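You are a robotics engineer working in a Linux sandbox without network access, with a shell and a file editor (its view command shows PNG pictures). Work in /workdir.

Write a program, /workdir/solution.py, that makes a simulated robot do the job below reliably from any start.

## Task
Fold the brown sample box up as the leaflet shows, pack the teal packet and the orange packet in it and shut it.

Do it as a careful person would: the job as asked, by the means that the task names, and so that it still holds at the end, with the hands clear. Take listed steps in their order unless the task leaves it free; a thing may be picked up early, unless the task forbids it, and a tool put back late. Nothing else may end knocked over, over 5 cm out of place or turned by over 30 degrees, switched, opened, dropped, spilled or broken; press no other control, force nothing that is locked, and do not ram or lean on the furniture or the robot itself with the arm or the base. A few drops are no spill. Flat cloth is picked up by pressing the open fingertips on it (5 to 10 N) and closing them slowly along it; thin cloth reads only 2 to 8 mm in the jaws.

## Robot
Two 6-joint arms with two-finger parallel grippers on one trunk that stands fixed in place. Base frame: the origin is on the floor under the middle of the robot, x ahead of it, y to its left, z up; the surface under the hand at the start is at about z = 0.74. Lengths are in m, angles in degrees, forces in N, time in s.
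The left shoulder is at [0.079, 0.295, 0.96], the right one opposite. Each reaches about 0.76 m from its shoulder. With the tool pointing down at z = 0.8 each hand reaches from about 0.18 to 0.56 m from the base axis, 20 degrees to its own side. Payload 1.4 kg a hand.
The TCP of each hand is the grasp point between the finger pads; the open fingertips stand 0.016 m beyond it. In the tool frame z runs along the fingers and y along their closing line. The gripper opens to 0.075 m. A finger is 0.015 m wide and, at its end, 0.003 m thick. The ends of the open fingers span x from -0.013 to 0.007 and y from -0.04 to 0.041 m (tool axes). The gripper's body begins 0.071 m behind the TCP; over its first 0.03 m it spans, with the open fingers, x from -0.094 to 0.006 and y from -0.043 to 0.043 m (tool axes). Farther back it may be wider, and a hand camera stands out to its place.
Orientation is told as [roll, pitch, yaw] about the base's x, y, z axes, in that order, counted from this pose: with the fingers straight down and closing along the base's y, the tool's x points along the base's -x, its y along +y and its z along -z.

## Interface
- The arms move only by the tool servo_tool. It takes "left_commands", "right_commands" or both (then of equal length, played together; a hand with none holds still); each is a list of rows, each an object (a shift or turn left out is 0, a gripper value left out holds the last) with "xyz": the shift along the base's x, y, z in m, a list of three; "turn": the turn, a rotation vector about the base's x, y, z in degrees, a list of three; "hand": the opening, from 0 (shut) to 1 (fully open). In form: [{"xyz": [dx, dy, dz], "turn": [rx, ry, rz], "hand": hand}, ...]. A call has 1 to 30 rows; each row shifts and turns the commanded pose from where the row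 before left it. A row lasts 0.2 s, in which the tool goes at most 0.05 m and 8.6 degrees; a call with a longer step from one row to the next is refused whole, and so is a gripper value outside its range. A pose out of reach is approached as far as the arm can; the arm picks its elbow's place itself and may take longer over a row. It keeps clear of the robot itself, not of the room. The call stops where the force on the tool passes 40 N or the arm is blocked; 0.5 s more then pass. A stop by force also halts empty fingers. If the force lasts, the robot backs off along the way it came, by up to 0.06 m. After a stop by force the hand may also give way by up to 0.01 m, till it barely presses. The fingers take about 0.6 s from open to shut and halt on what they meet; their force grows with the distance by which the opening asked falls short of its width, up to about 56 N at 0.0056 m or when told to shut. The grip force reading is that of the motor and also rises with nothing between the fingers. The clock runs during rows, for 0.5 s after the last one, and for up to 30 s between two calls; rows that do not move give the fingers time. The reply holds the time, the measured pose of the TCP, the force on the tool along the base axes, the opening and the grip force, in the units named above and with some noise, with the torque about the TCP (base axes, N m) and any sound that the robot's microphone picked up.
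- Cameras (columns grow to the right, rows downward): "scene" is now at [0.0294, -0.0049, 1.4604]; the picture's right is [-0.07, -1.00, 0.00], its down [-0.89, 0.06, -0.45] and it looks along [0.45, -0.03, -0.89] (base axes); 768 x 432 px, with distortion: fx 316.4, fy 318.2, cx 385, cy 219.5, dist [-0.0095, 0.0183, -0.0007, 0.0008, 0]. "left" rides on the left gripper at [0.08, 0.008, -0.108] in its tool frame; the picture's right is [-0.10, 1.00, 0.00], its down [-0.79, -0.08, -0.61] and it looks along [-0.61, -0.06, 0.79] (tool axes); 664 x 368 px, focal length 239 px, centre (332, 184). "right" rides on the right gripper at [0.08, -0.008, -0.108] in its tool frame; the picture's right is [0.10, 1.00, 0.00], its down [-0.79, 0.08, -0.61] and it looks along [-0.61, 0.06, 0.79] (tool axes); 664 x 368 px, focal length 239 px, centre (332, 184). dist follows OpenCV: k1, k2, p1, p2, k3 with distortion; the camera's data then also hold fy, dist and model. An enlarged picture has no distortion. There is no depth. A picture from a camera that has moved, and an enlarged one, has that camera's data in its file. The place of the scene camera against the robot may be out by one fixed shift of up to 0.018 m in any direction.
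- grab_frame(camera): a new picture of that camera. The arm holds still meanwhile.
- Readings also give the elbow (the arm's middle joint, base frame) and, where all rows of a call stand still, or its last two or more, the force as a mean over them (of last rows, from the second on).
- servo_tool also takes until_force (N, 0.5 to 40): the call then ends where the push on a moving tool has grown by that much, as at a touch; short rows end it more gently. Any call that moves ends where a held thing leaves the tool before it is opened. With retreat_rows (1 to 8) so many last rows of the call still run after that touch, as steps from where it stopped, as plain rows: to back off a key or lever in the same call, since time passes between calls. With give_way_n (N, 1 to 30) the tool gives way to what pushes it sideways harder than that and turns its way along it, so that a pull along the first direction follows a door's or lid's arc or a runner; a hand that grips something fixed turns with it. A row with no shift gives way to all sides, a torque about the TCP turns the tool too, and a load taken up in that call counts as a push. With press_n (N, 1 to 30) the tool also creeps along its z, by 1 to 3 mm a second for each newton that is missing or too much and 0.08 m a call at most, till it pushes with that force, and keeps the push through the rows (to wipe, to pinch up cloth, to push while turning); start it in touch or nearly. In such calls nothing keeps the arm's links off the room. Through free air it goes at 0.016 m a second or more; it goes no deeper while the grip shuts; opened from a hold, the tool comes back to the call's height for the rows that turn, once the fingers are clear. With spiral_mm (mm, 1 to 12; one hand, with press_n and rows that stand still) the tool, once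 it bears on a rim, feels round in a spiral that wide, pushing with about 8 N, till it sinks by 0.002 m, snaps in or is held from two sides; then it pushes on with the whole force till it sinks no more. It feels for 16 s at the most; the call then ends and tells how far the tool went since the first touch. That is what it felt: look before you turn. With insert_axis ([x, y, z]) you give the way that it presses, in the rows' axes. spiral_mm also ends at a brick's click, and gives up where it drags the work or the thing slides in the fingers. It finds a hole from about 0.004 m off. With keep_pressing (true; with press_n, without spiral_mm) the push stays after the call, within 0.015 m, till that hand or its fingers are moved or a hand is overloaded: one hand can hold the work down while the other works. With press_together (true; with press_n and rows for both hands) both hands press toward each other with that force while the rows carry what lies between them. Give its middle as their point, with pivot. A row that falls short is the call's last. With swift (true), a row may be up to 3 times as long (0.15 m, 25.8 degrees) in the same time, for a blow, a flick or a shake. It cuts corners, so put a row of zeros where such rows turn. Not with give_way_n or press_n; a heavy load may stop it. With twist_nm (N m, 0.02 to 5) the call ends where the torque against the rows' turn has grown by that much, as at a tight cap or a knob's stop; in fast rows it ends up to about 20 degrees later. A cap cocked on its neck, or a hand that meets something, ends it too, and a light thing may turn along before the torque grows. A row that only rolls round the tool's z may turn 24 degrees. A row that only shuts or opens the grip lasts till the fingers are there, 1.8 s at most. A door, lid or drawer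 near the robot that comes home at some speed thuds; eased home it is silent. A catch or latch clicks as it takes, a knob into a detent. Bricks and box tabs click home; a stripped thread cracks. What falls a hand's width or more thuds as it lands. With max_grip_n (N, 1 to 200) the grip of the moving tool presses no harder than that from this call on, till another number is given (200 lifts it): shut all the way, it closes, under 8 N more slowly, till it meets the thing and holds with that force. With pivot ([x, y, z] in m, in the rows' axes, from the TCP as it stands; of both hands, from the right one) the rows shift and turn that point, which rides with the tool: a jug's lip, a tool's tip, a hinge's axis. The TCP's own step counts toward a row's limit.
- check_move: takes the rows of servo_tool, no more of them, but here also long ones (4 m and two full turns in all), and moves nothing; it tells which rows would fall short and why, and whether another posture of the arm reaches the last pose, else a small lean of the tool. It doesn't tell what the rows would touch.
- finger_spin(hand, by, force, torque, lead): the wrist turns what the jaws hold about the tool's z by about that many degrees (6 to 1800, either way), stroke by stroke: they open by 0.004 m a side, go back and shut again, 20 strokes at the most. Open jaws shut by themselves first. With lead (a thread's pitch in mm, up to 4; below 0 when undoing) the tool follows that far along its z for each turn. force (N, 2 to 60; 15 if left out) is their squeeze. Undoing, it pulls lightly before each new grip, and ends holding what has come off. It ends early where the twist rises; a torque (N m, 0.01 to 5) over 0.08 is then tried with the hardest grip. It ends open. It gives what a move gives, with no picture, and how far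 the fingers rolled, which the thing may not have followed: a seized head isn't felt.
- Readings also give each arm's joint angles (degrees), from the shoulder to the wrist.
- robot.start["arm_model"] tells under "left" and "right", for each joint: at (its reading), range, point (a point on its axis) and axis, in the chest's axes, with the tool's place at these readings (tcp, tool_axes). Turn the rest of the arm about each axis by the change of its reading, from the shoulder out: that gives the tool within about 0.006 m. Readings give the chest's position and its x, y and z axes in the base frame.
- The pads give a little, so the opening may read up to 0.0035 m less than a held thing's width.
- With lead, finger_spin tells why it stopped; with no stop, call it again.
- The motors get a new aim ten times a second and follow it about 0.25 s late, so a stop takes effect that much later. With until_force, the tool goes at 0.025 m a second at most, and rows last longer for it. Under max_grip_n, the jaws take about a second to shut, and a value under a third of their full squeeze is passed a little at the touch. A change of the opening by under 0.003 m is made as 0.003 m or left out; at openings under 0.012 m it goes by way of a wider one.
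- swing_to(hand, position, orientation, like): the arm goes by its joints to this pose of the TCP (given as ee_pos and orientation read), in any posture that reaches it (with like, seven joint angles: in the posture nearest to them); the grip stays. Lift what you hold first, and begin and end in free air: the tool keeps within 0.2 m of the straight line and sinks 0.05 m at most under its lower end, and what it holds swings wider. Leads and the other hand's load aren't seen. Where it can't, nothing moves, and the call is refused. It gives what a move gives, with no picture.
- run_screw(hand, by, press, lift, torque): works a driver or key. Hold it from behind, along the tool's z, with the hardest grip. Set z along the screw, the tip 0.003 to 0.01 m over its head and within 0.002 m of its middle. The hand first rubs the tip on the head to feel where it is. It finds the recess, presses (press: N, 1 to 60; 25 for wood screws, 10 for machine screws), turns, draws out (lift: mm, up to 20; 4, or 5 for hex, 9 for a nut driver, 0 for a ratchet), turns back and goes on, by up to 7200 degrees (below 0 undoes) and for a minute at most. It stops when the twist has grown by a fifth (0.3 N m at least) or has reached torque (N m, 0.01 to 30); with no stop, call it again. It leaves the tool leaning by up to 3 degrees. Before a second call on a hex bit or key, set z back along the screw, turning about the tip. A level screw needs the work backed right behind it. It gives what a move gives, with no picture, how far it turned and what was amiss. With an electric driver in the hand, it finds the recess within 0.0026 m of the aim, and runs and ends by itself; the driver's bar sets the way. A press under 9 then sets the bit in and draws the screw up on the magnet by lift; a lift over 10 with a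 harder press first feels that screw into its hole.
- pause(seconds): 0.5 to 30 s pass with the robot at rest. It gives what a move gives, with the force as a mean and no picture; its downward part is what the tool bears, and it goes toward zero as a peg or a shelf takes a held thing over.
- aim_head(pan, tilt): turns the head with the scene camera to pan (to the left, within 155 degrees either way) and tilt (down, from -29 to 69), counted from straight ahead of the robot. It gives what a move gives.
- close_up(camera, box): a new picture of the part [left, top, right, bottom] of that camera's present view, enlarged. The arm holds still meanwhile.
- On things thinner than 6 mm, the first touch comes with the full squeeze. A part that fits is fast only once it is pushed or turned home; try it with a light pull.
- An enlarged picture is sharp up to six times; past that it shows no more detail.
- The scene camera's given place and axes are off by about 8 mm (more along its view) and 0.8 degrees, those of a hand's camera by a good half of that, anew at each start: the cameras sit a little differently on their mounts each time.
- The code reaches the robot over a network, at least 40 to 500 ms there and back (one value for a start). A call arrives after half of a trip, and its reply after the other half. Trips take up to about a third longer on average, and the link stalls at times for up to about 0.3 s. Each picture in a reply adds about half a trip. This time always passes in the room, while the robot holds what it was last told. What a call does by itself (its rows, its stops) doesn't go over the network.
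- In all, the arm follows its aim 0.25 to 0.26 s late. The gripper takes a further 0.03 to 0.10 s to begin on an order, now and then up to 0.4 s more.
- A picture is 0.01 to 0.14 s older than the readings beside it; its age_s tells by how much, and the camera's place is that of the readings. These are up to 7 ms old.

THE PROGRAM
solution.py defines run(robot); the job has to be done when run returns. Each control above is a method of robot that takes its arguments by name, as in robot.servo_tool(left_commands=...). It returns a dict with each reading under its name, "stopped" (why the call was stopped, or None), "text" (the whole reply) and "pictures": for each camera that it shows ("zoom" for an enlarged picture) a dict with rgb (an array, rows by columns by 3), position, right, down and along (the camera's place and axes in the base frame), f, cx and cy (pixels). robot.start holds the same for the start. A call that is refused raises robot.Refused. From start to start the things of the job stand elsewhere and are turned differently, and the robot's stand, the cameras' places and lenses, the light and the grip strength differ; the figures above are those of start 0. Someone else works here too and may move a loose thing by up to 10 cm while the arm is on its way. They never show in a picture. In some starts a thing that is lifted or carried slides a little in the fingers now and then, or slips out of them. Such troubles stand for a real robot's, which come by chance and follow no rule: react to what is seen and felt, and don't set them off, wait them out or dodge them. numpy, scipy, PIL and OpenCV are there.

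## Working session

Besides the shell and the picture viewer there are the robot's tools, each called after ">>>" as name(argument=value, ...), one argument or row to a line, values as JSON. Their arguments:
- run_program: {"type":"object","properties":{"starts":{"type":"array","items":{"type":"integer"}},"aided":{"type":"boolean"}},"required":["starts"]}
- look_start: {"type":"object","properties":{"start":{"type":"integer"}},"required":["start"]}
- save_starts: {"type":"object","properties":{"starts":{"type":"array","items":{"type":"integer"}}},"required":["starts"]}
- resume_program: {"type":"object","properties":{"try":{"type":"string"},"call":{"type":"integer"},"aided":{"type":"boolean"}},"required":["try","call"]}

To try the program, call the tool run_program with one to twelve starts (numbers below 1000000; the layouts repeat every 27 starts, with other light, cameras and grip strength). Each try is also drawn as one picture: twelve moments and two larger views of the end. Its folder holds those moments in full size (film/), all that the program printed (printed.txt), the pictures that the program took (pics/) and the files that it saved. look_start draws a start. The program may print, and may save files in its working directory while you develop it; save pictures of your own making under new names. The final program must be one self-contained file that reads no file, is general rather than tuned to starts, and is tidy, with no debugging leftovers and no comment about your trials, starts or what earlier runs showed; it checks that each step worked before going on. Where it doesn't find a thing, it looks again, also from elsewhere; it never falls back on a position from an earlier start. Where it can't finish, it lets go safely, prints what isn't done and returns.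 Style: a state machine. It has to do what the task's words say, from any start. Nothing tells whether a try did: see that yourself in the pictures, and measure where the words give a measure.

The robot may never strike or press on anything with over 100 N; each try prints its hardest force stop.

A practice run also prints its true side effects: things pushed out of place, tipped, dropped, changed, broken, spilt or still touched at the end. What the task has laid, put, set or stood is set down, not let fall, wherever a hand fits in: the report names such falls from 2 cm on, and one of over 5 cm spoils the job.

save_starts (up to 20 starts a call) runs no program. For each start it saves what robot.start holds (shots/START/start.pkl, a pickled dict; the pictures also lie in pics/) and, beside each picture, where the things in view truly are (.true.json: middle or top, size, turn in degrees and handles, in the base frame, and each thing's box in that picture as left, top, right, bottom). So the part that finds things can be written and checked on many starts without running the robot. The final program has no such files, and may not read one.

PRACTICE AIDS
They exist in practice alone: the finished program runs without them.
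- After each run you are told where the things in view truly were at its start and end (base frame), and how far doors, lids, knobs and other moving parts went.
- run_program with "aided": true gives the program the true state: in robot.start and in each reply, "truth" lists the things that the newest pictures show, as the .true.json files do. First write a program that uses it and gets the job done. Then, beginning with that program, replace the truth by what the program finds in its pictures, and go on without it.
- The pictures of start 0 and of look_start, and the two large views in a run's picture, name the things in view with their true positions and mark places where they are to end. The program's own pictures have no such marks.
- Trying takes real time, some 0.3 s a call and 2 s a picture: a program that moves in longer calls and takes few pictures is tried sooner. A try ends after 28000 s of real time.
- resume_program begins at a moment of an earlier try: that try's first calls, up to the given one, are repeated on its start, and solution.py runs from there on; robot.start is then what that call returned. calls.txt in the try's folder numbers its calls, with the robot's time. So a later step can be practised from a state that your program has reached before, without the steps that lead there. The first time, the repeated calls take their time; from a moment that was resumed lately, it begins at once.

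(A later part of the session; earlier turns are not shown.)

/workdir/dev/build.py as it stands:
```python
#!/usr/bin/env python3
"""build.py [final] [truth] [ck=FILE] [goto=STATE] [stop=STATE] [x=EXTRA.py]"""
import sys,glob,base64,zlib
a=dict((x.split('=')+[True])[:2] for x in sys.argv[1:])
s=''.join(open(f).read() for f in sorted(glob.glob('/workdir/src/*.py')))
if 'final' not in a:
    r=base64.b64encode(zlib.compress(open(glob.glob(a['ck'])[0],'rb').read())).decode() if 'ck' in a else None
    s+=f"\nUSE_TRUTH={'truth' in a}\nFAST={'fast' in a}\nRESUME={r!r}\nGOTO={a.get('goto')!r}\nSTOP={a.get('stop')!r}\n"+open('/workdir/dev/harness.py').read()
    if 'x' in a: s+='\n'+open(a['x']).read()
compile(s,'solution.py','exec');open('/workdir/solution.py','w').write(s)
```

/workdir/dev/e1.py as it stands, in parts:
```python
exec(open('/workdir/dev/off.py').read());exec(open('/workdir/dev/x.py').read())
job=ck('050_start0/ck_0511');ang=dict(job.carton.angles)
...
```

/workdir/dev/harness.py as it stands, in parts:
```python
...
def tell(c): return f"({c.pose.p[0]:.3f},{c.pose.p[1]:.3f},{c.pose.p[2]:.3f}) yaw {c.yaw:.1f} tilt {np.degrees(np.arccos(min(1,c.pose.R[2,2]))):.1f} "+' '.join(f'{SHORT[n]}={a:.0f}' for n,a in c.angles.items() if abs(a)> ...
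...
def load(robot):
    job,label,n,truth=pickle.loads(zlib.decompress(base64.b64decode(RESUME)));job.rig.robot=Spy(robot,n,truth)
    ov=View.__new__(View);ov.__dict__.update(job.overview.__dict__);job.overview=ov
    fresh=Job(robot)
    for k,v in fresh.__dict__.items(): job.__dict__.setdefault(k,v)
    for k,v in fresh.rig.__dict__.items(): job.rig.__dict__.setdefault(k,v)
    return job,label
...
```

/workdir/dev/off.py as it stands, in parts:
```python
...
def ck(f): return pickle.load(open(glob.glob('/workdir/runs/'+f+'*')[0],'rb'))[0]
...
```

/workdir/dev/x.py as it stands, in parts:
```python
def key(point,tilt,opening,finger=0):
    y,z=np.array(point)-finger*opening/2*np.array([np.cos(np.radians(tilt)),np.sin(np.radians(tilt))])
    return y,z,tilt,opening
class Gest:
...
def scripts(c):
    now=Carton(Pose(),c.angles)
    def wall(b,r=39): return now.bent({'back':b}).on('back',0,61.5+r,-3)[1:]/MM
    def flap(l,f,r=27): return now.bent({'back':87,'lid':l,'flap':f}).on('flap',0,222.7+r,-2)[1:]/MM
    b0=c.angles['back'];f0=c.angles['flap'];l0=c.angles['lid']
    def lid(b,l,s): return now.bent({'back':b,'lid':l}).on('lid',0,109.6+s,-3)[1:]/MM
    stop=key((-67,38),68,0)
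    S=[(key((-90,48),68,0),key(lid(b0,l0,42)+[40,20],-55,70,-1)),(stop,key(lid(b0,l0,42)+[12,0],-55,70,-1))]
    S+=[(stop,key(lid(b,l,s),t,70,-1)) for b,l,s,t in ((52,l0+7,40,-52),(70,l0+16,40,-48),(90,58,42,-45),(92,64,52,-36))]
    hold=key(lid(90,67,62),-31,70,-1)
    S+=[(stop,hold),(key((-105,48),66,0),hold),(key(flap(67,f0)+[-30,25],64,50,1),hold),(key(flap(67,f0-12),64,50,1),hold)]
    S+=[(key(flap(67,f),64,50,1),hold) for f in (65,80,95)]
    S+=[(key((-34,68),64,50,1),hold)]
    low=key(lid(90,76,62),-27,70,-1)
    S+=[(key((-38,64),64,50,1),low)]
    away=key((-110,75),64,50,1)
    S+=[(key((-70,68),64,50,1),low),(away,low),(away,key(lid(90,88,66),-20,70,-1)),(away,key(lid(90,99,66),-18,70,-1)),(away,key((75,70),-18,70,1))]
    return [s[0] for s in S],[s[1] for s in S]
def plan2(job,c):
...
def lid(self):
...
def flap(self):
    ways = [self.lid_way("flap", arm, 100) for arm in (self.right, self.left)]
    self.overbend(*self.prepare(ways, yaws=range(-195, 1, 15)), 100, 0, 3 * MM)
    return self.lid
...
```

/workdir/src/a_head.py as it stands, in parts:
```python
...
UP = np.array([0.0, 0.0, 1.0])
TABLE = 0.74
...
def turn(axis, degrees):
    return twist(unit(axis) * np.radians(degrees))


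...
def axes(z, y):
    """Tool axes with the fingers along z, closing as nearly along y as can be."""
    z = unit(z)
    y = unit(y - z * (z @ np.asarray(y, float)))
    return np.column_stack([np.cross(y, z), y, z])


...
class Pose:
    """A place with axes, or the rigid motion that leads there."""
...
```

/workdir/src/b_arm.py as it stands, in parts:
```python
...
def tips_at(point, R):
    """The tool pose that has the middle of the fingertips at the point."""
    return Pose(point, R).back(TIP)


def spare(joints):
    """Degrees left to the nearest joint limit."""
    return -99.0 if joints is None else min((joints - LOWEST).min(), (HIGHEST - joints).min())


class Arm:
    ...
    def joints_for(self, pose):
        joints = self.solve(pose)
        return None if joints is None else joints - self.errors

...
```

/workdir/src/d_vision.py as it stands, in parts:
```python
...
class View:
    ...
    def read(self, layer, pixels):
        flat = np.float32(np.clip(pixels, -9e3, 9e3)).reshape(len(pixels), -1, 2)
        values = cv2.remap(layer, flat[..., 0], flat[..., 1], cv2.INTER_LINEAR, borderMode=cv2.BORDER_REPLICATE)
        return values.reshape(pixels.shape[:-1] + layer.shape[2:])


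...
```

>>> resume_program(
  try="059_start0",
  call=621,
  aided=true,
)

```text
start 0: the program ran to its end; ended at 1843 s after 53 calls; force stops 0; side effects: sample box flap is still touched; picture: runs/060_start0/film.png
truly, at the start (base frame, m): brown sample box middle [0.386, -0.034, 0.741], turned -114.0 degrees; teal packet middle [0.317, 0.179, 0.749], turned -1.0 degrees; brown sample box inside top [0.388, -0.035, 0.743], turned -114.0 degrees; orange packet middle [0.532, 0.175, 0.749], turned -48.0 degrees; brown sample box right side middle [0.348, -0.122, 0.741], turned to -0.0 degrees (shut 90.0, open 0.0); brown sample box right front ear middle [0.268, -0.086, 0.741], turned to -0.0 degrees (shut 90.0, open 0.0); spool of white cord middle [0.45, 0.31, 0.763], turned 180.0 degrees; brown sample box front wall middle [0.308, 0.0, 0.741], turned to -0.0 degrees (shut 90.0, open 0.0); brown sample box wall top middle [0.283, 0.011, 0.741], turned to -0.0 degrees (shut 90.0, open 0.0); brown sample box right back ear middle [0.426, -0.156, 0.741], turned to 0.0 degrees (shut 90.0, open 0.0); brown sample box inner wall middle [0.258, 0.022, 0.741], turned to 0.0 degrees (shut 90.0, open 0.0); brown sample box left front ear middle [0.345, 0.088, 0.741], turned to -0.0 degrees (shut 90.0, open 0.0); brown sample box back wall middle [0.465, -0.069, 0.741], turned to -0.0 degrees (shut 90.0, open 0.0); brown sample box left side middle [0.425, 0.053, 0.741], turned to -0.0 degrees (shut 90.0, open 0.0); brown sample box left back ear middle [0.503, 0.019, 0.741], turned to 0.0 degrees (shut 90.0, open 0.0); brown sample box right lid wing middle [0.507, -0.18, 0.741], turned to 0.0 degrees (shut 90.0, open 0.0)
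truly, at the end (base frame, m): brown sample box middle [0.368, -0.14, 0.742], turned -31.0 degrees; teal packet middle [0.317, 0.179, 0.749], turned -1.0 degrees; orange packet middle [0.532, 0.175, 0.749], turned -48.0 degrees; brown sample box lid flap middle [0.336, -0.192, 0.813], turned to 44.0 degrees (shut 90.0, open 0.0); brown sample box wall top middle [0.337, -0.19, 0.79], turned to 80.9 degrees (shut 90.0, open 0.0); brown sample box front wall middle [0.336, -0.193, 0.766], turned to 89.5 degrees (shut 90.0, open 0.0); brown sample box back wall middle [0.401, -0.086, 0.766], turned to 86.2 degrees (shut 90.0, open 0.0); brown sample box lid middle [0.373, -0.131, 0.806], turned to 76.9 degrees (shut 90.0, open 0.0); brown sample box left back ear middle [0.36, -0.067, 0.766], turned to 89.4 degrees (shut 90.0, open 0.0); brown sample box right back ear middle [0.436, -0.114, 0.766], turned to 89.4 degrees (shut 90.0, open 0.0); brown sample box left lid wing middle [0.312, -0.103, 0.79], turned to 87.5 degrees (shut 90.0, open 0.0); brown sample box right lid wing middle [0.427, -0.173, 0.79], turned to 87.7 degrees (shut 90.0, open 0.0); brown sample box right side middle [0.429, -0.178, 0.766], turned to 89.7 degrees (shut 90.0, open 0.0); brown sample box left side middle [0.307, -0.103, 0.766], turned to 89.5 degrees (shut 90.0, open 0.0); spool of white cord middle [0.45, 0.31, 0.763], turned 180.0 degrees; leaflet middle [0.807, 0.088, 0.873], turned -86.0 degrees
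truly, parts that move: brown sample box right side turns from 90 (shut) to 0 (open) degrees: -0 at the start, -0 to 89.7 on the way, 89.7 at the end; brown sample box right front ear turns from 90 (shut) to 0 (open) degrees: -0 at the start, -0 to -0 on the way, -0 at the end; brown sample box front wall turns from 90 (shut) to 0 (open) degrees: -0 at the start, -0 to 89.7 on the way, 89.5 at the end; brown sample box wall top turns from 90 (shut) to 0 (open) degrees: -0 at the start, -0 to 80.9 on the way, 80.9 at the end; brown sample box right back ear turns from 90 (shut) to 0 (open) degrees: 0 at the start, 0 to 90 on the way, 89.4 at the end; brown sample box inner wall turns from 90 (shut) to 0 (open) degrees: 0 at the start, 0 to 0 on the way, 0 at the end; brown sample box left front ear turns from 90 (shut) to 0 (open) degrees: -0 at the start, -0 to -0 on the way, -0 at the end; brown sample box back wall turns from 90 (shut) to 0 (open) degrees: -0 at the start, -0 to 90.5 on the way, 86.2 at the end
 [621] look d=0mm (0.386,-0.103,0.741) yaw -30.7 tilt 0.0 s+=90 fe+=90 be+=89 s-=90 fe-=90 be-=89 f=90 t=81 i=98 b=37 l=38 fl=49 w+=88 w-=86
2.0 1.9756158526256093
   ?? settle left left 6.2mm 0.8deg [ 0.1  0.1 -1.2  0.1  0.  -0.3]
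1 d [1 6 0] tilt 0 b=37 l=38 fl=49 w+=88 w-=86 [ 1 -1 -2] [-2  1  3]
2 d [1 6 0] tilt 0 b=58 l=40 fl=49 w+=88 w-=86 [ 1 -1 -2] [-1  2  1]
3 d [1 6 0] tilt 0 b=76 l=47 fl=49 w+=88 w-=86 [ 1 -1 -2] [0 3 2]
4 d [3 6 0] tilt 0 b=90 l=61 fl=49 w+=88 w-=87 [ 1 -1 -2] [1 3 0]
5 d [2 6 0] tilt 0 b=90 l=68 fl=49 w+=88 w-=88 [ 1 -1 -2] [2 1 1]
6 d [1 6 0] tilt 0 b=90 l=70 fl=49 w+=88 w-=88 [ 1 -1 -2] [0 1 0]
7 d [0 2 0] tilt 0 b=90 l=69 fl=49 w+=88 w-=88 [ 0  0 -1] [-1 -2  0]
8 d [0 1 0] tilt 0 b=90 l=69 fl=49 w+=88 w-=88 [ 1 -1  0] [-1 -2  0]
9 d [-1  1  0] tilt 0 b=90 l=69 fl=49 w+=88 w-=88 [2 0 0] [-1 -2  0]
10 d [-1  2  0] tilt 0 b=90 l=71 fl=49 w+=88 w-=88 [ 2 -2  0] [-2  1 -2]
11 d [1 4 1] tilt 1 b=86 l=77 fl=50 w+=88 w-=88 [ 2 -1  0] [0 3 1]
12 d [1 3 0] tilt 0 b=86 l=81 fl=49 w+=88 w-=88 [ 1 -2  1] [-2  0 -2]
   ?? settle left left 6.9mm 1.5deg [ 0.3 -0.   0.2  0.3  1.4  0.3]
13 d [ 3 11  5] tilt -5 b=87 l=86 fl=44 w+=88 w-=88 [ 2 -5  3] [ 0  6 -3]
14 d [ 3 10  3] tilt -3 b=87 l=86 fl=44 w+=88 w-=88 [ 2 -4  4] [0 4 0]
15 d [  1 -15   0] tilt 0 b=86 l=83 fl=44 w+=88 w-=88 [-1 -1  1] [ 0 -3  3]
16 d [  3 -40   0] tilt 0 b=86 l=77 fl=44 w+=88 w-=88 [1 1 2] [ 1 -2  3]
17 d [  3 -40   0] tilt 0 b=86 l=77 fl=44 w+=88 w-=88 [1 1 2] [2 2 8]
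18 d [  4 -41   0] tilt 0 b=87 l=78 fl=44 w+=88 w-=88 [1 1 2] [ 4  0 17]
19 d [  4 -41   0] tilt 0 b=87 l=77 fl=44 w+=88 w-=88 [1 1 2] [-2 -5 -9]
 [674] look d=41mm (0.368,-0.140,0.741) yaw -31.4 tilt 0.0 s+=90 fe+=90 be+=89 s-=90 fe-=90 be-=89 f=90 t=81 i=98 b=86 l=77 fl=44 w+=88 w-=88
=== 674 t=1843 end
```

```bash
cd /workdir; python3 - <<'E'
s=open('dev/x.py').read()
a=s.index("    stop=key((-67,38)");b=s.index("    return [s[0] for s in S]")
s=s[:a]+'''    stop=key((-67,36),48,0)
    S=[(key((-90,46),48,0),key(lid(b0,l0,42)+[40,20],-55,70,-1)),(stop,key(lid(b0,l0,42)+[12,0],-55,70,-1))]
    S+=[(stop,key(lid(b,l,s),t,70,-1)) for b,l,s,t in ((52,l0+7,40,-52),(70,l0+16,40,-48),(90,56,42,-45),(90,60,52,-37))]
    hold=key(lid(89,63,62),-32,70,-1)
    tip=lambda f:flap(65,f,39.6)
    S+=[(stop,hold),(key((-100,46),48,0),hold),(key(tip(f0)+[-22,-6],0,0),hold),(key(tip(f0)+[-8,-9],0,0),hold)]
    S+=[(key(tip(f)+[-3,-d],t,0),hold) for f,d,t in ((70,8,5),(90,6,15))]
    S+=[(key((-33,61),24,0),hold)]
    low=key(lid(89,77,62),-27,70,-1)
    S+=[(key((-38,59),24,0),low)]
    away=key((-100,75),24,0)
    S+=[(key((-70,62),24,0),low),(away,low),(away,key(lid(90,86,66),-20,70,-1)),(away,key(lid(90,97,66),-18,70,-1)),(away,key((95,100),-18,70,1))]
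'''+s[b:]
open('dev/x.py','w').write(s)
E
python3 dev/build.py truth fast 'ck=runs/059_start0/ck_0621*' x=dev/x.py
```

```text
(no output)
```

>>> resume_program(
  try="059_start0",
  call=621,
  aided=true,
)

```text
start 0: the program ran to its end; ended at 1834 s after 41 calls; force stops 0; side effects: none; picture: runs/061_start0/film.png
truly, at the start (base frame, m): brown sample box middle [0.386, -0.034, 0.741], turned -114.0 degrees; teal packet middle [0.317, 0.179, 0.749], turned -1.0 degrees; brown sample box inside top [0.388, -0.035, 0.743], turned -114.0 degrees; orange packet middle [0.532, 0.175, 0.749], turned -48.0 degrees; brown sample box right side middle [0.348, -0.122, 0.741], turned to -0.0 degrees (shut 90.0, open 0.0); brown sample box right front ear middle [0.268, -0.086, 0.741], turned to -0.0 degrees (shut 90.0, open 0.0); spool of white cord middle [0.45, 0.31, 0.763], turned 180.0 degrees; brown sample box front wall middle [0.308, 0.0, 0.741], turned to -0.0 degrees (shut 90.0, open 0.0); brown sample box wall top middle [0.283, 0.011, 0.741], turned to -0.0 degrees (shut 90.0, open 0.0); brown sample box right back ear middle [0.426, -0.156, 0.741], turned to 0.0 degrees (shut 90.0, open 0.0); brown sample box inner wall middle [0.258, 0.022, 0.741], turned to 0.0 degrees (shut 90.0, open 0.0); brown sample box left front ear middle [0.345, 0.088, 0.741], turned to -0.0 degrees (shut 90.0, open 0.0); brown sample box back wall middle [0.465, -0.069, 0.741], turned to -0.0 degrees (shut 90.0, open 0.0); brown sample box left side middle [0.425, 0.053, 0.741], turned to -0.0 degrees (shut 90.0, open 0.0); brown sample box left back ear middle [0.503, 0.019, 0.741], turned to 0.0 degrees (shut 90.0, open 0.0); brown sample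 box right lid wing middle [0.507, -0.18, 0.741], turned to 0.0 degrees (shut 90.0, open 0.0)
truly, at the end (base frame, m): brown sample box middle [0.382, -0.102, 0.742], turned -32.0 degrees; teal packet middle [0.317, 0.179, 0.749], turned -1.0 degrees; brown sample box inside top [0.383, -0.101, 0.743], turned -32.0 degrees; orange packet middle [0.532, 0.175, 0.749], turned -48.0 degrees; brown sample box wall top middle [0.351, -0.152, 0.79], turned to 81.9 degrees (shut 90.0, open 0.0); brown sample box front wall middle [0.349, -0.155, 0.766], turned to 89.5 degrees (shut 90.0, open 0.0); brown sample box inner wall middle [0.353, -0.149, 0.767], turned to 98.1 degrees (shut 90.0, open 0.0); brown sample box lid flap middle [0.355, -0.145, 0.765], turned to 83.5 degrees (shut 90.0, open 0.0); brown sample box lid middle [0.385, -0.096, 0.787], turned to 95.1 degrees (shut 90.0, open 0.0); brown sample box back wall middle [0.415, -0.049, 0.766], turned to 87.5 degrees (shut 90.0, open 0.0); brown sample box left back ear middle [0.375, -0.029, 0.766], turned to 89.4 degrees (shut 90.0, open 0.0); brown sample box left lid wing middle [0.327, -0.062, 0.769], turned to 87.8 degrees (shut 90.0, open 0.0); brown sample box right side middle [0.442, -0.14, 0.766], turned to 89.7 degrees (shut 90.0, open 0.0); brown sample box left side middle [0.321, -0.064, 0.766], turned to 89.6 degrees (shut 90.0, open 0.0); spool of white cord middle [0.45, 0.31, 0.763], turned 180.0 degrees; leaflet middle [0.807, 0.088, 0.873], turned -86.0 degrees
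truly, parts that move: brown sample box right side turns from 90 (shut) to 0 (open) degrees: -0 at the start, -0 to 89.7 on the way, 89.7 at the end; brown sample box right front ear turns from 90 (shut) to 0 (open) degrees: -0 at the start, -0 to -0 on the way, -0 at the end; brown sample box front wall turns from 90 (shut) to 0 (open) degrees: -0 at the start, -0 to 90.5 on the way, 89.5 at the end; brown sample box wall top turns from 90 (shut) to 0 (open) degrees: -0 at the start, -0 to 81.9 on the way, 81.9 at the end; brown sample box right back ear turns from 90 (shut) to 0 (open) degrees: 0 at the start, 0 to 90 on the way, 89.4 at the end; brown sample box inner wall turns from 90 (shut) to 0 (open) degrees: 0 at the start, 0 to 98.2 on the way, 98.1 at the end; brown sample box left front ear turns from 90 (shut) to 0 (open) degrees: -0 at the start, -0 to -0 on the way, -0 at the end; brown sample box back wall turns from 90 (shut) to 0 (open) degrees: -0 at the start, -0 to 90.5 on the way, 87.5 at the end
 [621] look d=0mm (0.386,-0.103,0.741) yaw -30.7 tilt 0.0 s+=90 fe+=90 be+=89 s-=90 fe-=90 be-=89 f=90 t=81 i=98 b=37 l=38 fl=49 w+=88 w-=86
1.542443276612071 1.9756158526256093
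1 d [0 3 0] tilt 0 b=37 l=38 fl=49 w+=88 w-=86 [ 3 -2 -1] [0 1 4]
2 d [0 4 0] tilt 0 b=56 l=39 fl=49 w+=88 w-=86 [ 3 -1 -1] [2 2 3]
3 d [0 3 0] tilt 0 b=73 l=47 fl=49 w+=88 w-=86 [ 3 -1 -1] [3 3 3]
4 d [-1  4  0] tilt 0 b=90 l=54 fl=49 w+=88 w-=87 [ 3 -1 -1] [1 0 3]
5 d [-1  4  0] tilt 0 b=90 l=62 fl=49 w+=88 w-=87 [ 3 -1 -1] [3 1 1]
6 d [-2  4  0] tilt 0 b=90 l=61 fl=49 w+=88 w-=87 [ 3 -1 -1] [ 1 -1  3]
7 d [-2  4  0] tilt 0 b=90 l=61 fl=49 w+=88 w-=87 [1 1 0] [ 1 -1  3]
8 d [-2  2  0] tilt 0 b=90 l=61 fl=49 w+=88 w-=87 [3 0 3] [ 1 -1  2]
9 d [-2  2  0] tilt 0 b=90 l=61 fl=51 w+=88 w-=87 [ 2 -2  1] [ 1 -1  2]
10 d [-3  3  0] tilt 0 b=89 l=64 fl=62 w+=88 w-=87 [ 0 -7  1] [ 1 -1  2]
11 d [-4  4  0] tilt 0 b=89 l=65 fl=78 w+=88 w-=87 [-1 -7 -1] [ 1 -1  2]
12 d [-4  4  0] tilt 0 b=88 l=65 fl=94 w+=88 w-=87 [ -2 -20  -7] [ 1 -1  2]
   ?? settle left left 6.0mm 1.2deg [ 0.   0.3  0.4 -1.5  0.9 -0. ]
13 d [-3  5  0] tilt 0 b=87 l=86 fl=92 w+=88 w-=88 [ -2 -13  -4] [ 3  2 -4]
   ?? settle left left 6.8mm 1.6deg [-0.1  0.  -0.5 -0.9  0.8  0.1]
14 d [-5  1  0] tilt 0 b=87 l=87 fl=91 w+=88 w-=88 [-2 -1  1] [7 1 2]
15 d [-5  1  0] tilt 0 b=87 l=87 fl=91 w+=88 w-=88 [0 1 1] [2 0 1]
16 d [-5  0  0] tilt 0 b=88 l=94 fl=85 w+=88 w-=88 [0 1 0] [ 2  0 -5]
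17 d [-4 -1  0] tilt 0 b=89 l=94 fl=85 w+=88 w-=88 [0 1 0] [ 3 -1  6]
18 d [-4 -1  0] tilt 0 b=88 l=95 fl=84 w+=88 w-=88 [0 1 0] [-2 -1 -4]
 [662] look d=4mm (0.382,-0.102,0.741) yaw -31.9 tilt 0.0 s+=90 fe+=90 be+=89 s-=90 fe-=90 be-=89 f=90 t=82 i=98 b=88 l=95 fl=84 w+=88 w-=88
=== 662 t=1833 end
```

View /workdir/runs/061_start0/film.png

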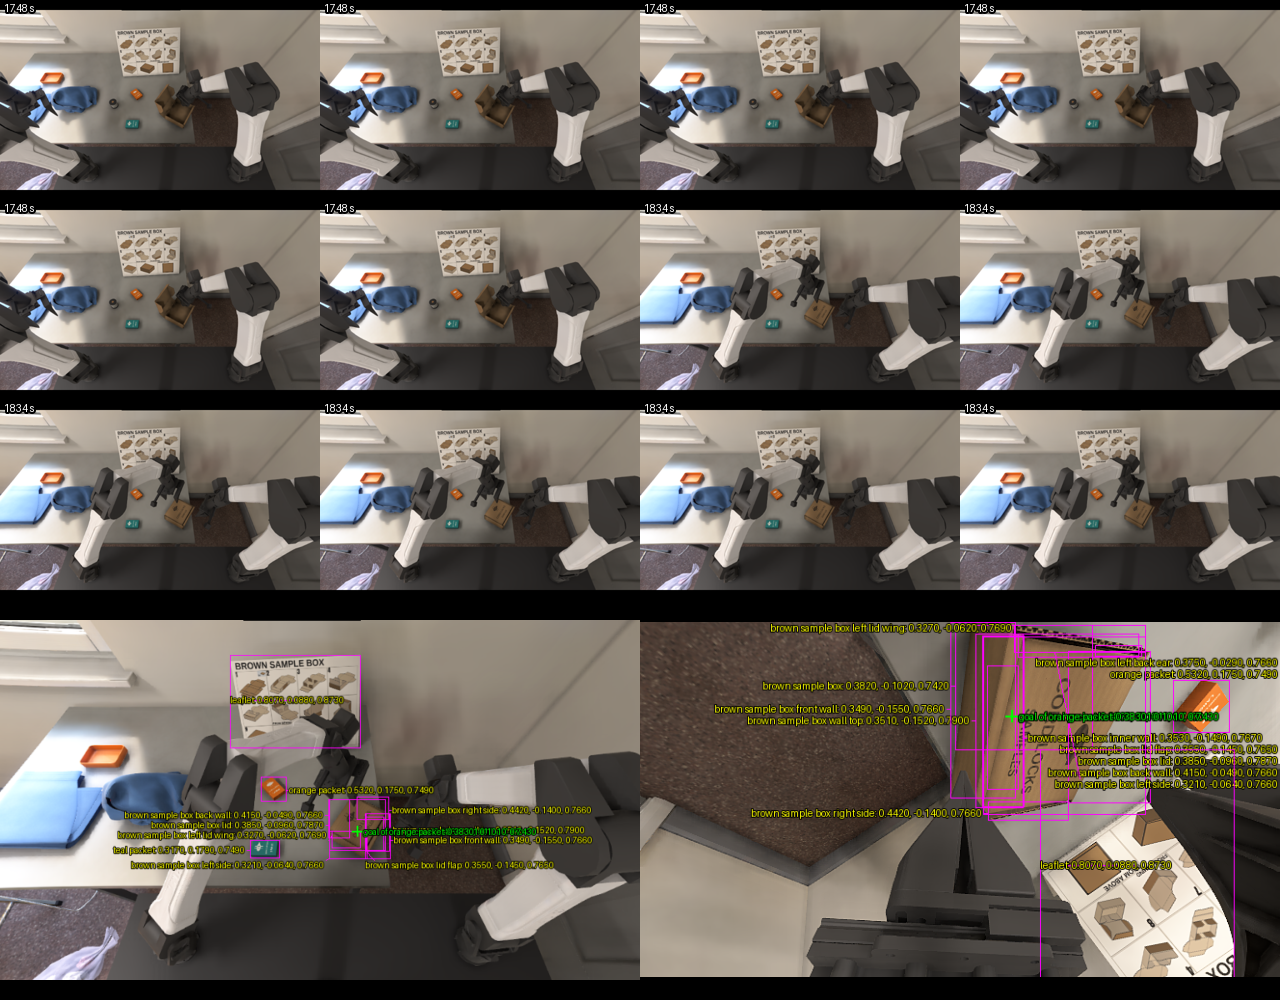

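```bash
cd /workdir; cat dev/lay.py; cat > /tmp/p1.py <<'E'
exec(open('/workdir/dev/off.py').read())
D=pickle.load(open('/workdir/dev/layouts.pkl','rb'))
print(type(D), D[0] if not isinstance(D,dict) else list(D.items())[0])
E
python3 /tmp/p1.py | cut -c1-900
```

```text
exec(open('/workdir/dev/off.py').read())
rows=[]
for k in range(27):
    T={}
    for f in glob.glob(f'shots/{k}/pics/*.true.json'):
        for o in json.load(open(f))['things']: T[o['name']]=o
    b=T['brown sample box'];g=lambda n:(T[n]['centre'][:2]+[T[n].get('yaw',0)]) if n in T else None
    rows.append((k,b['centre'][:2]+[b['yaw']],g('spool of white cord'),g('teal packet'),g('orange packet')))
    print(*rows[-1],[n for n in T if 'box' not in n and 'packet' not in n and 'spool' not in n])
pickle.dump(rows,open('dev/layouts.pkl','wb'))
<class 'list'> (0, [0.386, -0.034, -114.0], [0.45, 0.31, 180.0], [0.317, 0.179, -1.0], [0.532, 0.175, -48.0])
```

```bash
cd /workdir; cat > /tmp/p1.py <<'E'
exec(open('/workdir/dev/off.py').read())
D=pickle.load(open('/workdir/dev/layouts.pkl','rb'))
for k,b,sp,t,o in D:
    co=(round(sp[0]-.243,3),round(sp[1]-.488,3))
    out=[]
    for p in (t,o):
        if p is None: out.append(None);continue
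        P=Pose([p[0],p[1],TABLE+.009],turn(UP,p[2]));ok=[]
        for arm in (L,Rt):
            l=[(lean*f,f) for lean in (0,15,-15,30,-30,45,-45) for f in(1,-1) if min(spare(arm.joints_for(tips_at(P.p+z*UP,P.R@turn([1,0,0],lean)@axes(-UP,[f,0,0])))) for z in(0,.04))>6]
            ok.append(sorted({abs(a) for a,_ in l}))
        out.append((p,ok))
    print(k,co,b,*out)
E
python3 /tmp/p1.py | tr -d ' '; python3 -c "
import json;print([o for o in json.load(open('/workdir/shots/0/pics/000_scene.true.json'))['things'] if 'packet' in o['name']])"
```

```text
0(0.207,-0.178)[0.386,-0.034,-114.0]([0.317,0.179,-1.0],[[0,15,30,45],[15,30,45]])([0.532,0.175,-48.0],[[0,15,30,45],[45]])
1(0.157,-0.228)[0.345,-0.058,-70.0]([0.31,0.196,116.0],[[0,15,30,45],[30,45]])([0.488,0.175,-108.0],[[0,15,30,45],[]])
2(0.307,-0.328)[0.452,-0.204,-88.0]([0.411,0.045,-56.0],[[0,15,30,45],[15,30,45]])([0.56,-0.015,22.0],[[30,45],[]])
3(0.257,-0.278)[0.485,-0.128,-106.0]([0.51,0.064,50.0],[[15,30,45],[]])([0.336,0.138,67.0],[[0,15,30,45],[0,15,30,45]])
[{'name': 'teal packet', 'centre': [0.317, 0.179, 0.749], 'size': [0.048, 0.075, 0.018], 'yaw': -1.0, 'tilt': 0, 'foot_top_z': [0.74, 0.758], 'box': [291, 234, 324, 257]}, {'name': 'orange packet', 'centre': [0.532, 0.175, 0.749], 'size': [0.048, 0.075, 0.018], 'yaw': -48.0, 'tilt': 0, 'foot_top_z': [0.74, 0.758], 'box': [297, 158, 328, 188]}]Traceback (most recent call last):
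  File "/tmp/p1.py", line 4, in <module>
    co=(round(sp[0]-.243,3),round(sp[1]-.488,3))
              ~~^^^
TypeError: 'NoneType' object is not subscriptable
```

```bash
cd /workdir; sed -i 's/    co=(round/    sp=sp or [0,0];co=(round/' /tmp/p1.py; python3 /tmp/p1.py | tr -d ' ' | sed 's/0,15,30,45/all/g;s/\.0\]/]/g' | tail -23
```

```text
4(-0.243,-0.488)[0.395,-0.08,65]([0.339,0.148,-72],[[all],[15,30,45]])([0.447,0.124,-124],[[all],[]])
5(0.257,-0.278)[0.483,-0.129,-102]([0.351,0.112,103],[[all],[15,30,45]])([0.535,0.099,63],[[15,30,45],[]])
6(0.257,-0.178)[0.412,-0.032,-70]([0.331,0.267,-104],[[0,15,30],[]])([0.592,0.178,-112],[[15,30,45],[]])
7(0.257,-0.278)[0.444,-0.117,-79]([0.347,0.073,-172],[[all],[all]])([0.627,0.088,-152],[[45],[]])
8(0.157,-0.178)[0.347,-0.004,-75]([0.409,0.184,95],[[all],[45]])([0.279,0.216,-132],[[all],[30,45]])
9(0.207,-0.228)[0.372,-0.024,-61]([0.271,0.181,-42],[[all],[15,30,45]])([0.385,0.163,124],[[all],[30,45]])
10(-0.243,-0.488)[0.393,-0.089,-123]([0.322,0.123,130],[[all],[15,30,45]])([0.487,0.155,6],[[all],[45]])
11(-0.243,-0.488)[0.458,-0.091,-76]([0.525,0.123,29],[[15,30,45],[]])([0.68,0.1,-12],[[],[]])
12(-0.243,-0.488)[0.467,0.011,-119]([0.465,0.335,57],[[all],[]])([0.561,0.182,117],[[15,30,45],[]])
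13(0.207,-0.178)[0.469,-0.024,-106]([0.388,0.238,107],[[all],[45]])([0.502,0.136,89],[[all],[45]])
14(-0.243,-0.488)[0.502,-0.093,-117]([0.331,0.104,-108],[[all],[all]])([0.585,0.099,171],[[],[]])
15(0.207,-0.278)[0.48,-0.11,-68]([0.402,0.049,95],[[all],[all]])([0.305,0.154,-67],[[all],[15,30,45]])
16(0.257,-0.278)[0.403,-0.087,-98]([0.388,0.104,88],[[all],[15,30,45]])([0.506,0.095,-90],[[15,30,45],[30,45]])
17(0.207,-0.278)[0.465,-0.056,-117]([0.336,0.148,-23],[[all],[15,30,45]])([0.534,0.141,103],[[15,30,45],[45]])
18(-0.243,-0.488)[0.468,-0.132,-109]([0.429,0.073,155],[[all],[15,30,45]])([0.534,0.067,-131],[[15,30,45],[]])
19(0.157,-0.228)[0.267,-0.008,-96]([0.292,0.201,68],[[0,15,30],[]])([0.509,0.177,118],[[all],[45]])
20(-0.243,-0.488)[0.476,-0.149,-100]([0.585,0.105,104],[[30,45],[45]])([0.398,0.093,-174],[[all],[15,30,45]])
21(-0.243,-0.488)[0.409,-0.045,-108]([0.386,0.17,86],[[all],[30,45]])([0.535,0.22,-158],[[all],[]])
22(0.207,-0.178)[0.385,-0.028,-98]([0.303,0.211,120],[[all],[30,45]])([0.445,0.185,98],[[all],[45]])
23(0.157,-0.228)[0.487,-0.067,58]([0.31,0.184,74],[[0,15,30],[]])([0.458,0.167,-11],[[all],[45]])
24(0.157,-0.128)[0.365,0.042,-79]([0.256,0.217,-74],[[all],[30,45]])([0.462,0.268,176],[[all],[]])
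25(0.157,-0.128)[0.315,0.0,-102]([0.275,0.318,-82],[[all],[]])([0.517,0.184,17],[[all],[]])
26(0.207,-0.178)[0.472,-0.08,84]([0.3,0.198,8],[[all],[30,45]])([0.539,0.164,-137],[[15,30,45],[]])
```

```bash
cd /workdir; cat > /tmp/p2.py <<'E'
exec(open('/workdir/dev/off.py').read())
for f in ['024_start0/ck_0048','032_start0/ck_0164','041_start0/ck_0298','050_start0/ck_0336','050_start0/ck_0366']:
    try: j=ck(f);print(f,tell(j.carton))
    except Exception as e: print(f,e)
E
python3 /tmp/p2.py; grep -h "look\|overbent\|===\|rolled\|squeezed\|clicks\|stage" runs/032_start0/printed.txt runs/041_start0/printed.txt | cut -c1-170 | head -50; grep -h "rolled\|squeezed\|clicks\|stage\|grip\|!!" runs/050_start0/printed.txt | cut -c1-200 | head -20; ls runs/*/obs_* | cut -d/ -f2 | uniq -c
```

```text
024_start0/ck_0048 (0.384,-0.035,0.741) yaw -114.1 tilt 0.0 
032_start0/ck_0164 (0.394,-0.050,0.741) yaw -103.9 tilt 0.0 s+=84 fe+=-1 be+=-1 s-=87 fe-=-10 be-=-11 f=1 w+=1
041_start0/ck_0298 (0.470,-0.046,0.741) yaw -149.4 tilt 0.0 s+=84 fe+=86 be+=86 s-=86 fe-=90 be-=87 f=50 t=1 i=1 w+=1
050_start0/ck_0336 (0.472,-0.049,0.741) yaw -149.8 tilt 0.0 s+=89 fe+=90 be+=86 s-=90 fe-=90 be-=87 f=90 t=81 i=98 w+=1
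050_start0/ck_0366 (0.390,-0.057,0.741) yaw -135.5 tilt 0.0 s+=90 fe+=90 be+=89 s-=90 fe-=90 be-=89 f=90 t=81 i=98 b=39 w+=1
 [126] look: expected (0.390,-0.050,0.741) yaw -105.0 tilt 0.0 s+=43 s-=60 b=2 l=2 
 [135 t=295] overbent | T (0.391,-0.058,0.743) yaw -104.5 tilt 1.2 s+=48 be+=1 s-=146 fe-=-23 be-=-23 f=1 b=-1
 [141] look: expected (0.389,-0.054,0.741) yaw -104.3 tilt 0.0 s+=43 s-=86 b=2 l=2 
 [146] look: expected (0.388,-0.055,0.741) yaw -105.0 tilt 0.0 s+=48 be+=1 s-=87 fe-=-10 be-=-11 f=1 
 [158 t=398] overbent | T (0.396,-0.046,0.741) yaw -104.5 tilt 0.0 s+=140 fe+=-8 be+=-9 s-=87 fe-=-10 be-=-11 w+=1
 [164] look: expected (0.388,-0.055,0.741) yaw -105.0 tilt 0.0 s+=86 be+=1 s-=87 fe-=-10 be-=-11 f=1 
=== 164 t=406 ears
 [169] look: expected (0.394,-0.050,0.741) yaw -103.9 tilt 0.0 s+=84 fe+=-1 be+=-1 s-=87 fe-=-10 be-=-11 f=1 w+=1 
 [194] look: expected (0.390,-0.050,0.741) yaw -70.0 tilt 0.0 s+=84 fe+=-1 be+=-1 s-=87 fe-=-10 be-=-11 f=1 w+=1 
 [166] look d=0mm (0.394,-0.050,0.741) yaw -103.9 tilt 0.0 s+=84 fe+=-1 be+=-1 s-=87 fe-=-10 be-=-11 f=1 w+=1
 [175 t=446] overbent | T (0.389,-0.054,0.741) yaw -103.3 tilt 0.0 s+=92 fe+=-1 be+=152 s-=87 fe-=-10 be-=-11 w+=1
 [179] look d=2mm (0.393,-0.052,0.741) yaw -101.5 tilt 0.0 s+=84 fe+=-1 be+=86 s-=87 fe-=-10 be-=-11 w+=1
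=== 179 t=454 ears
 [181] look d=0mm (0.393,-0.052,0.741) yaw -101.5 tilt 0.0 s+=84 fe+=-1 be+=86 s-=87 fe-=-10 be-=-11 w+=1
 [193] look d=3mm (0.381,-0.018,0.741) yaw -90.6 tilt 0.0 s+=84 fe+=-1 be+=86 s-=87 fe-=-10 be-=-11 w+=1
 [207 t=523] overbent | T (0.377,-0.014,0.742) yaw -87.2 tilt 0.7 s+=84 fe+=-1 be+=86 s-=91 fe-=-10 be-=155 f=1 w+=1
 [211] look d=4mm (0.384,-0.019,0.741) yaw -91.2 tilt 0.0 s+=84 fe+=-1 be+=86 s-=88 fe-=-10 be-=87 f=1 w+=1
=== 211 t=533 ears
 [213] look d=0mm (0.384,-0.019,0.741) yaw -91.2 tilt 0.0 s+=84 fe+=-1 be+=86 s-=88 fe-=-10 be-=87 f=1 w+=1
 [228] look d=10mm (0.419,-0.011,0.741) yaw -119.5 tilt 0.0 s+=84 fe+=-1 be+=86 s-=88 fe-=-10 be-=87 w+=1
 [239 t=606] overbent | T (0.436,-0.019,0.743) yaw -126.0 tilt 1.8 s+=90 fe+=146 be+=86 s-=87 fe-=-10 be-=87 b=2 w+=1
 [243] look d=15mm (0.430,-0.020,0.741) yaw -126.0 tilt 0.0 s+=84 fe+=82 be+=86 s-=87 fe-=-10 be-=87 w+=1
=== 243 t=615 ears
 [245] look d=0mm (0.430,-0.020,0.741) yaw -126.0 tilt 0.0 s+=84 fe+=82 be+=86 s-=87 fe-=-10 be-=87 w+=1
 [255] look d=8mm (0.425,-0.055,0.741) yaw -120.2 tilt 0.0 s+=84 fe+=82 be+=86 s-=87 fe-=-10 be-=87 w+=1
 [265 t=672] overbent | T (0.435,-0.051,0.743) yaw -122.7 tilt 1.8 s+=84 fe+=82 be+=86 s-=90 fe-=155 be-=87 b=2 w+=1
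 [269] look d=10mm (0.433,-0.060,0.741) yaw -116.7 tilt 0.0 s+=84 fe+=82 be+=86 s-=88 fe-=84 be-=87 w+=1
=== 269 t=681 ears
=== 269 t=681 front
 [271] look d=0mm (0.433,-0.060,0.741) yaw -116.7 tilt 0.0 s+=84 fe+=82 be+=86 s-=88 fe-=84 be-=87 w+=1
 [285] look d=8mm (0.465,-0.054,0.741) yaw -149.8 tilt 0.0 s+=84 fe+=82 be+=86 s-=88 fe-=84 be-=87 w+=1
 [295 t=749] rolled | T (0.443,0.004,0.803) yaw -148.2 tilt 88.6 s+=84 fe+=89 be+=86 s-=86 fe-=90 be-=87 f=89 t=1 i=1 w+=1
 [298] look d=9mm (0.470,-0.046,0.741) yaw -149.4 tilt 0.0 s+=84 fe+=86 be+=86 s-=86 fe-=90 be-=87 f=50 t=1 i=1 w+=1
=== 298 t=759 end
 [310 t=784] grip 0.0458 | T (0.470,-0.046,0.741) yaw -149.4 tilt 0.0 s+=84 fe+=86 be+=86 s-=86 fe-=90 be-=87 f=50 t=1 i=1 w+=1
 [315 t=796] stage 46 [-5.  7. -7.] [  0.  -0. -23.] | T (0.470,-0.046,0.741) yaw -149.5 tilt 0.0 s+=90 fe+=93 be+=86 s-=91 fe-=93 be-=87 f=91 t=98 i=26 w+=1
 [316 t=798] grip 0.0304 | T (0.470,-0.046,0.741) yaw -149.5 tilt 0.0 s+=90 fe+=92 be+=86 s-=91 fe-=92 be-=87 f=91 t=98 i=50 w+=1
 [319 t=802] stage 32 [-4. -3. -4.] [ 0. -0. -6.] | T (0.470,-0.046,0.741) yaw -149.5 tilt 0.0 s+=90 fe+=90 be+=86 s-=91 fe-=91 be-=87 f=90 t=98 i=48 w+=1
   !! 320 servo_tool ['stopped in row 2 (left hand): the held thing left the tool; the comman']
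 [325 t=809] stage 26 [-3. -5.  1.] [  0.  -0. -20.] | T (0.470,-0.046,0.741) yaw -149.4 tilt 0.0 s+=90 fe+=90 be+=86 s-=91 fe-=90 be-=87 f=90 t=98 i=58 w+=1
 [326 t=811] squeezed 0.0088 | T (0.471,-0.048,0.741) yaw -150.0 tilt 0.0 s+=89 fe+=90 be+=86 s-=90 fe-=90 be-=87 f=90 t=72 i=108 w+=1
   !! 335 servo_tool ['heard: click, click']
 [335 t=824] clicks 2 | T (0.472,-0.048,0.741) yaw -149.9 tilt 0.0 s+=89 fe+=90 be+=86 s-=90 fe-=90 be-=87 f=90 t=81 i=98 w+=1
 [363 t=890] rolled | T (0.439,-0.099,0.807) yaw -136.2 tilt 88.2 s+=90 fe+=90 be+=89 s-=90 fe-=90 be-=89 f=90 t=81 i=98 b=83 l=5 w+=1
      6 024_start0
      3 025_start0
      1 027_start0
      1 028_start0
      1 030_start0
      4 031_start0
      6 032_start0
      4 040_start0
```

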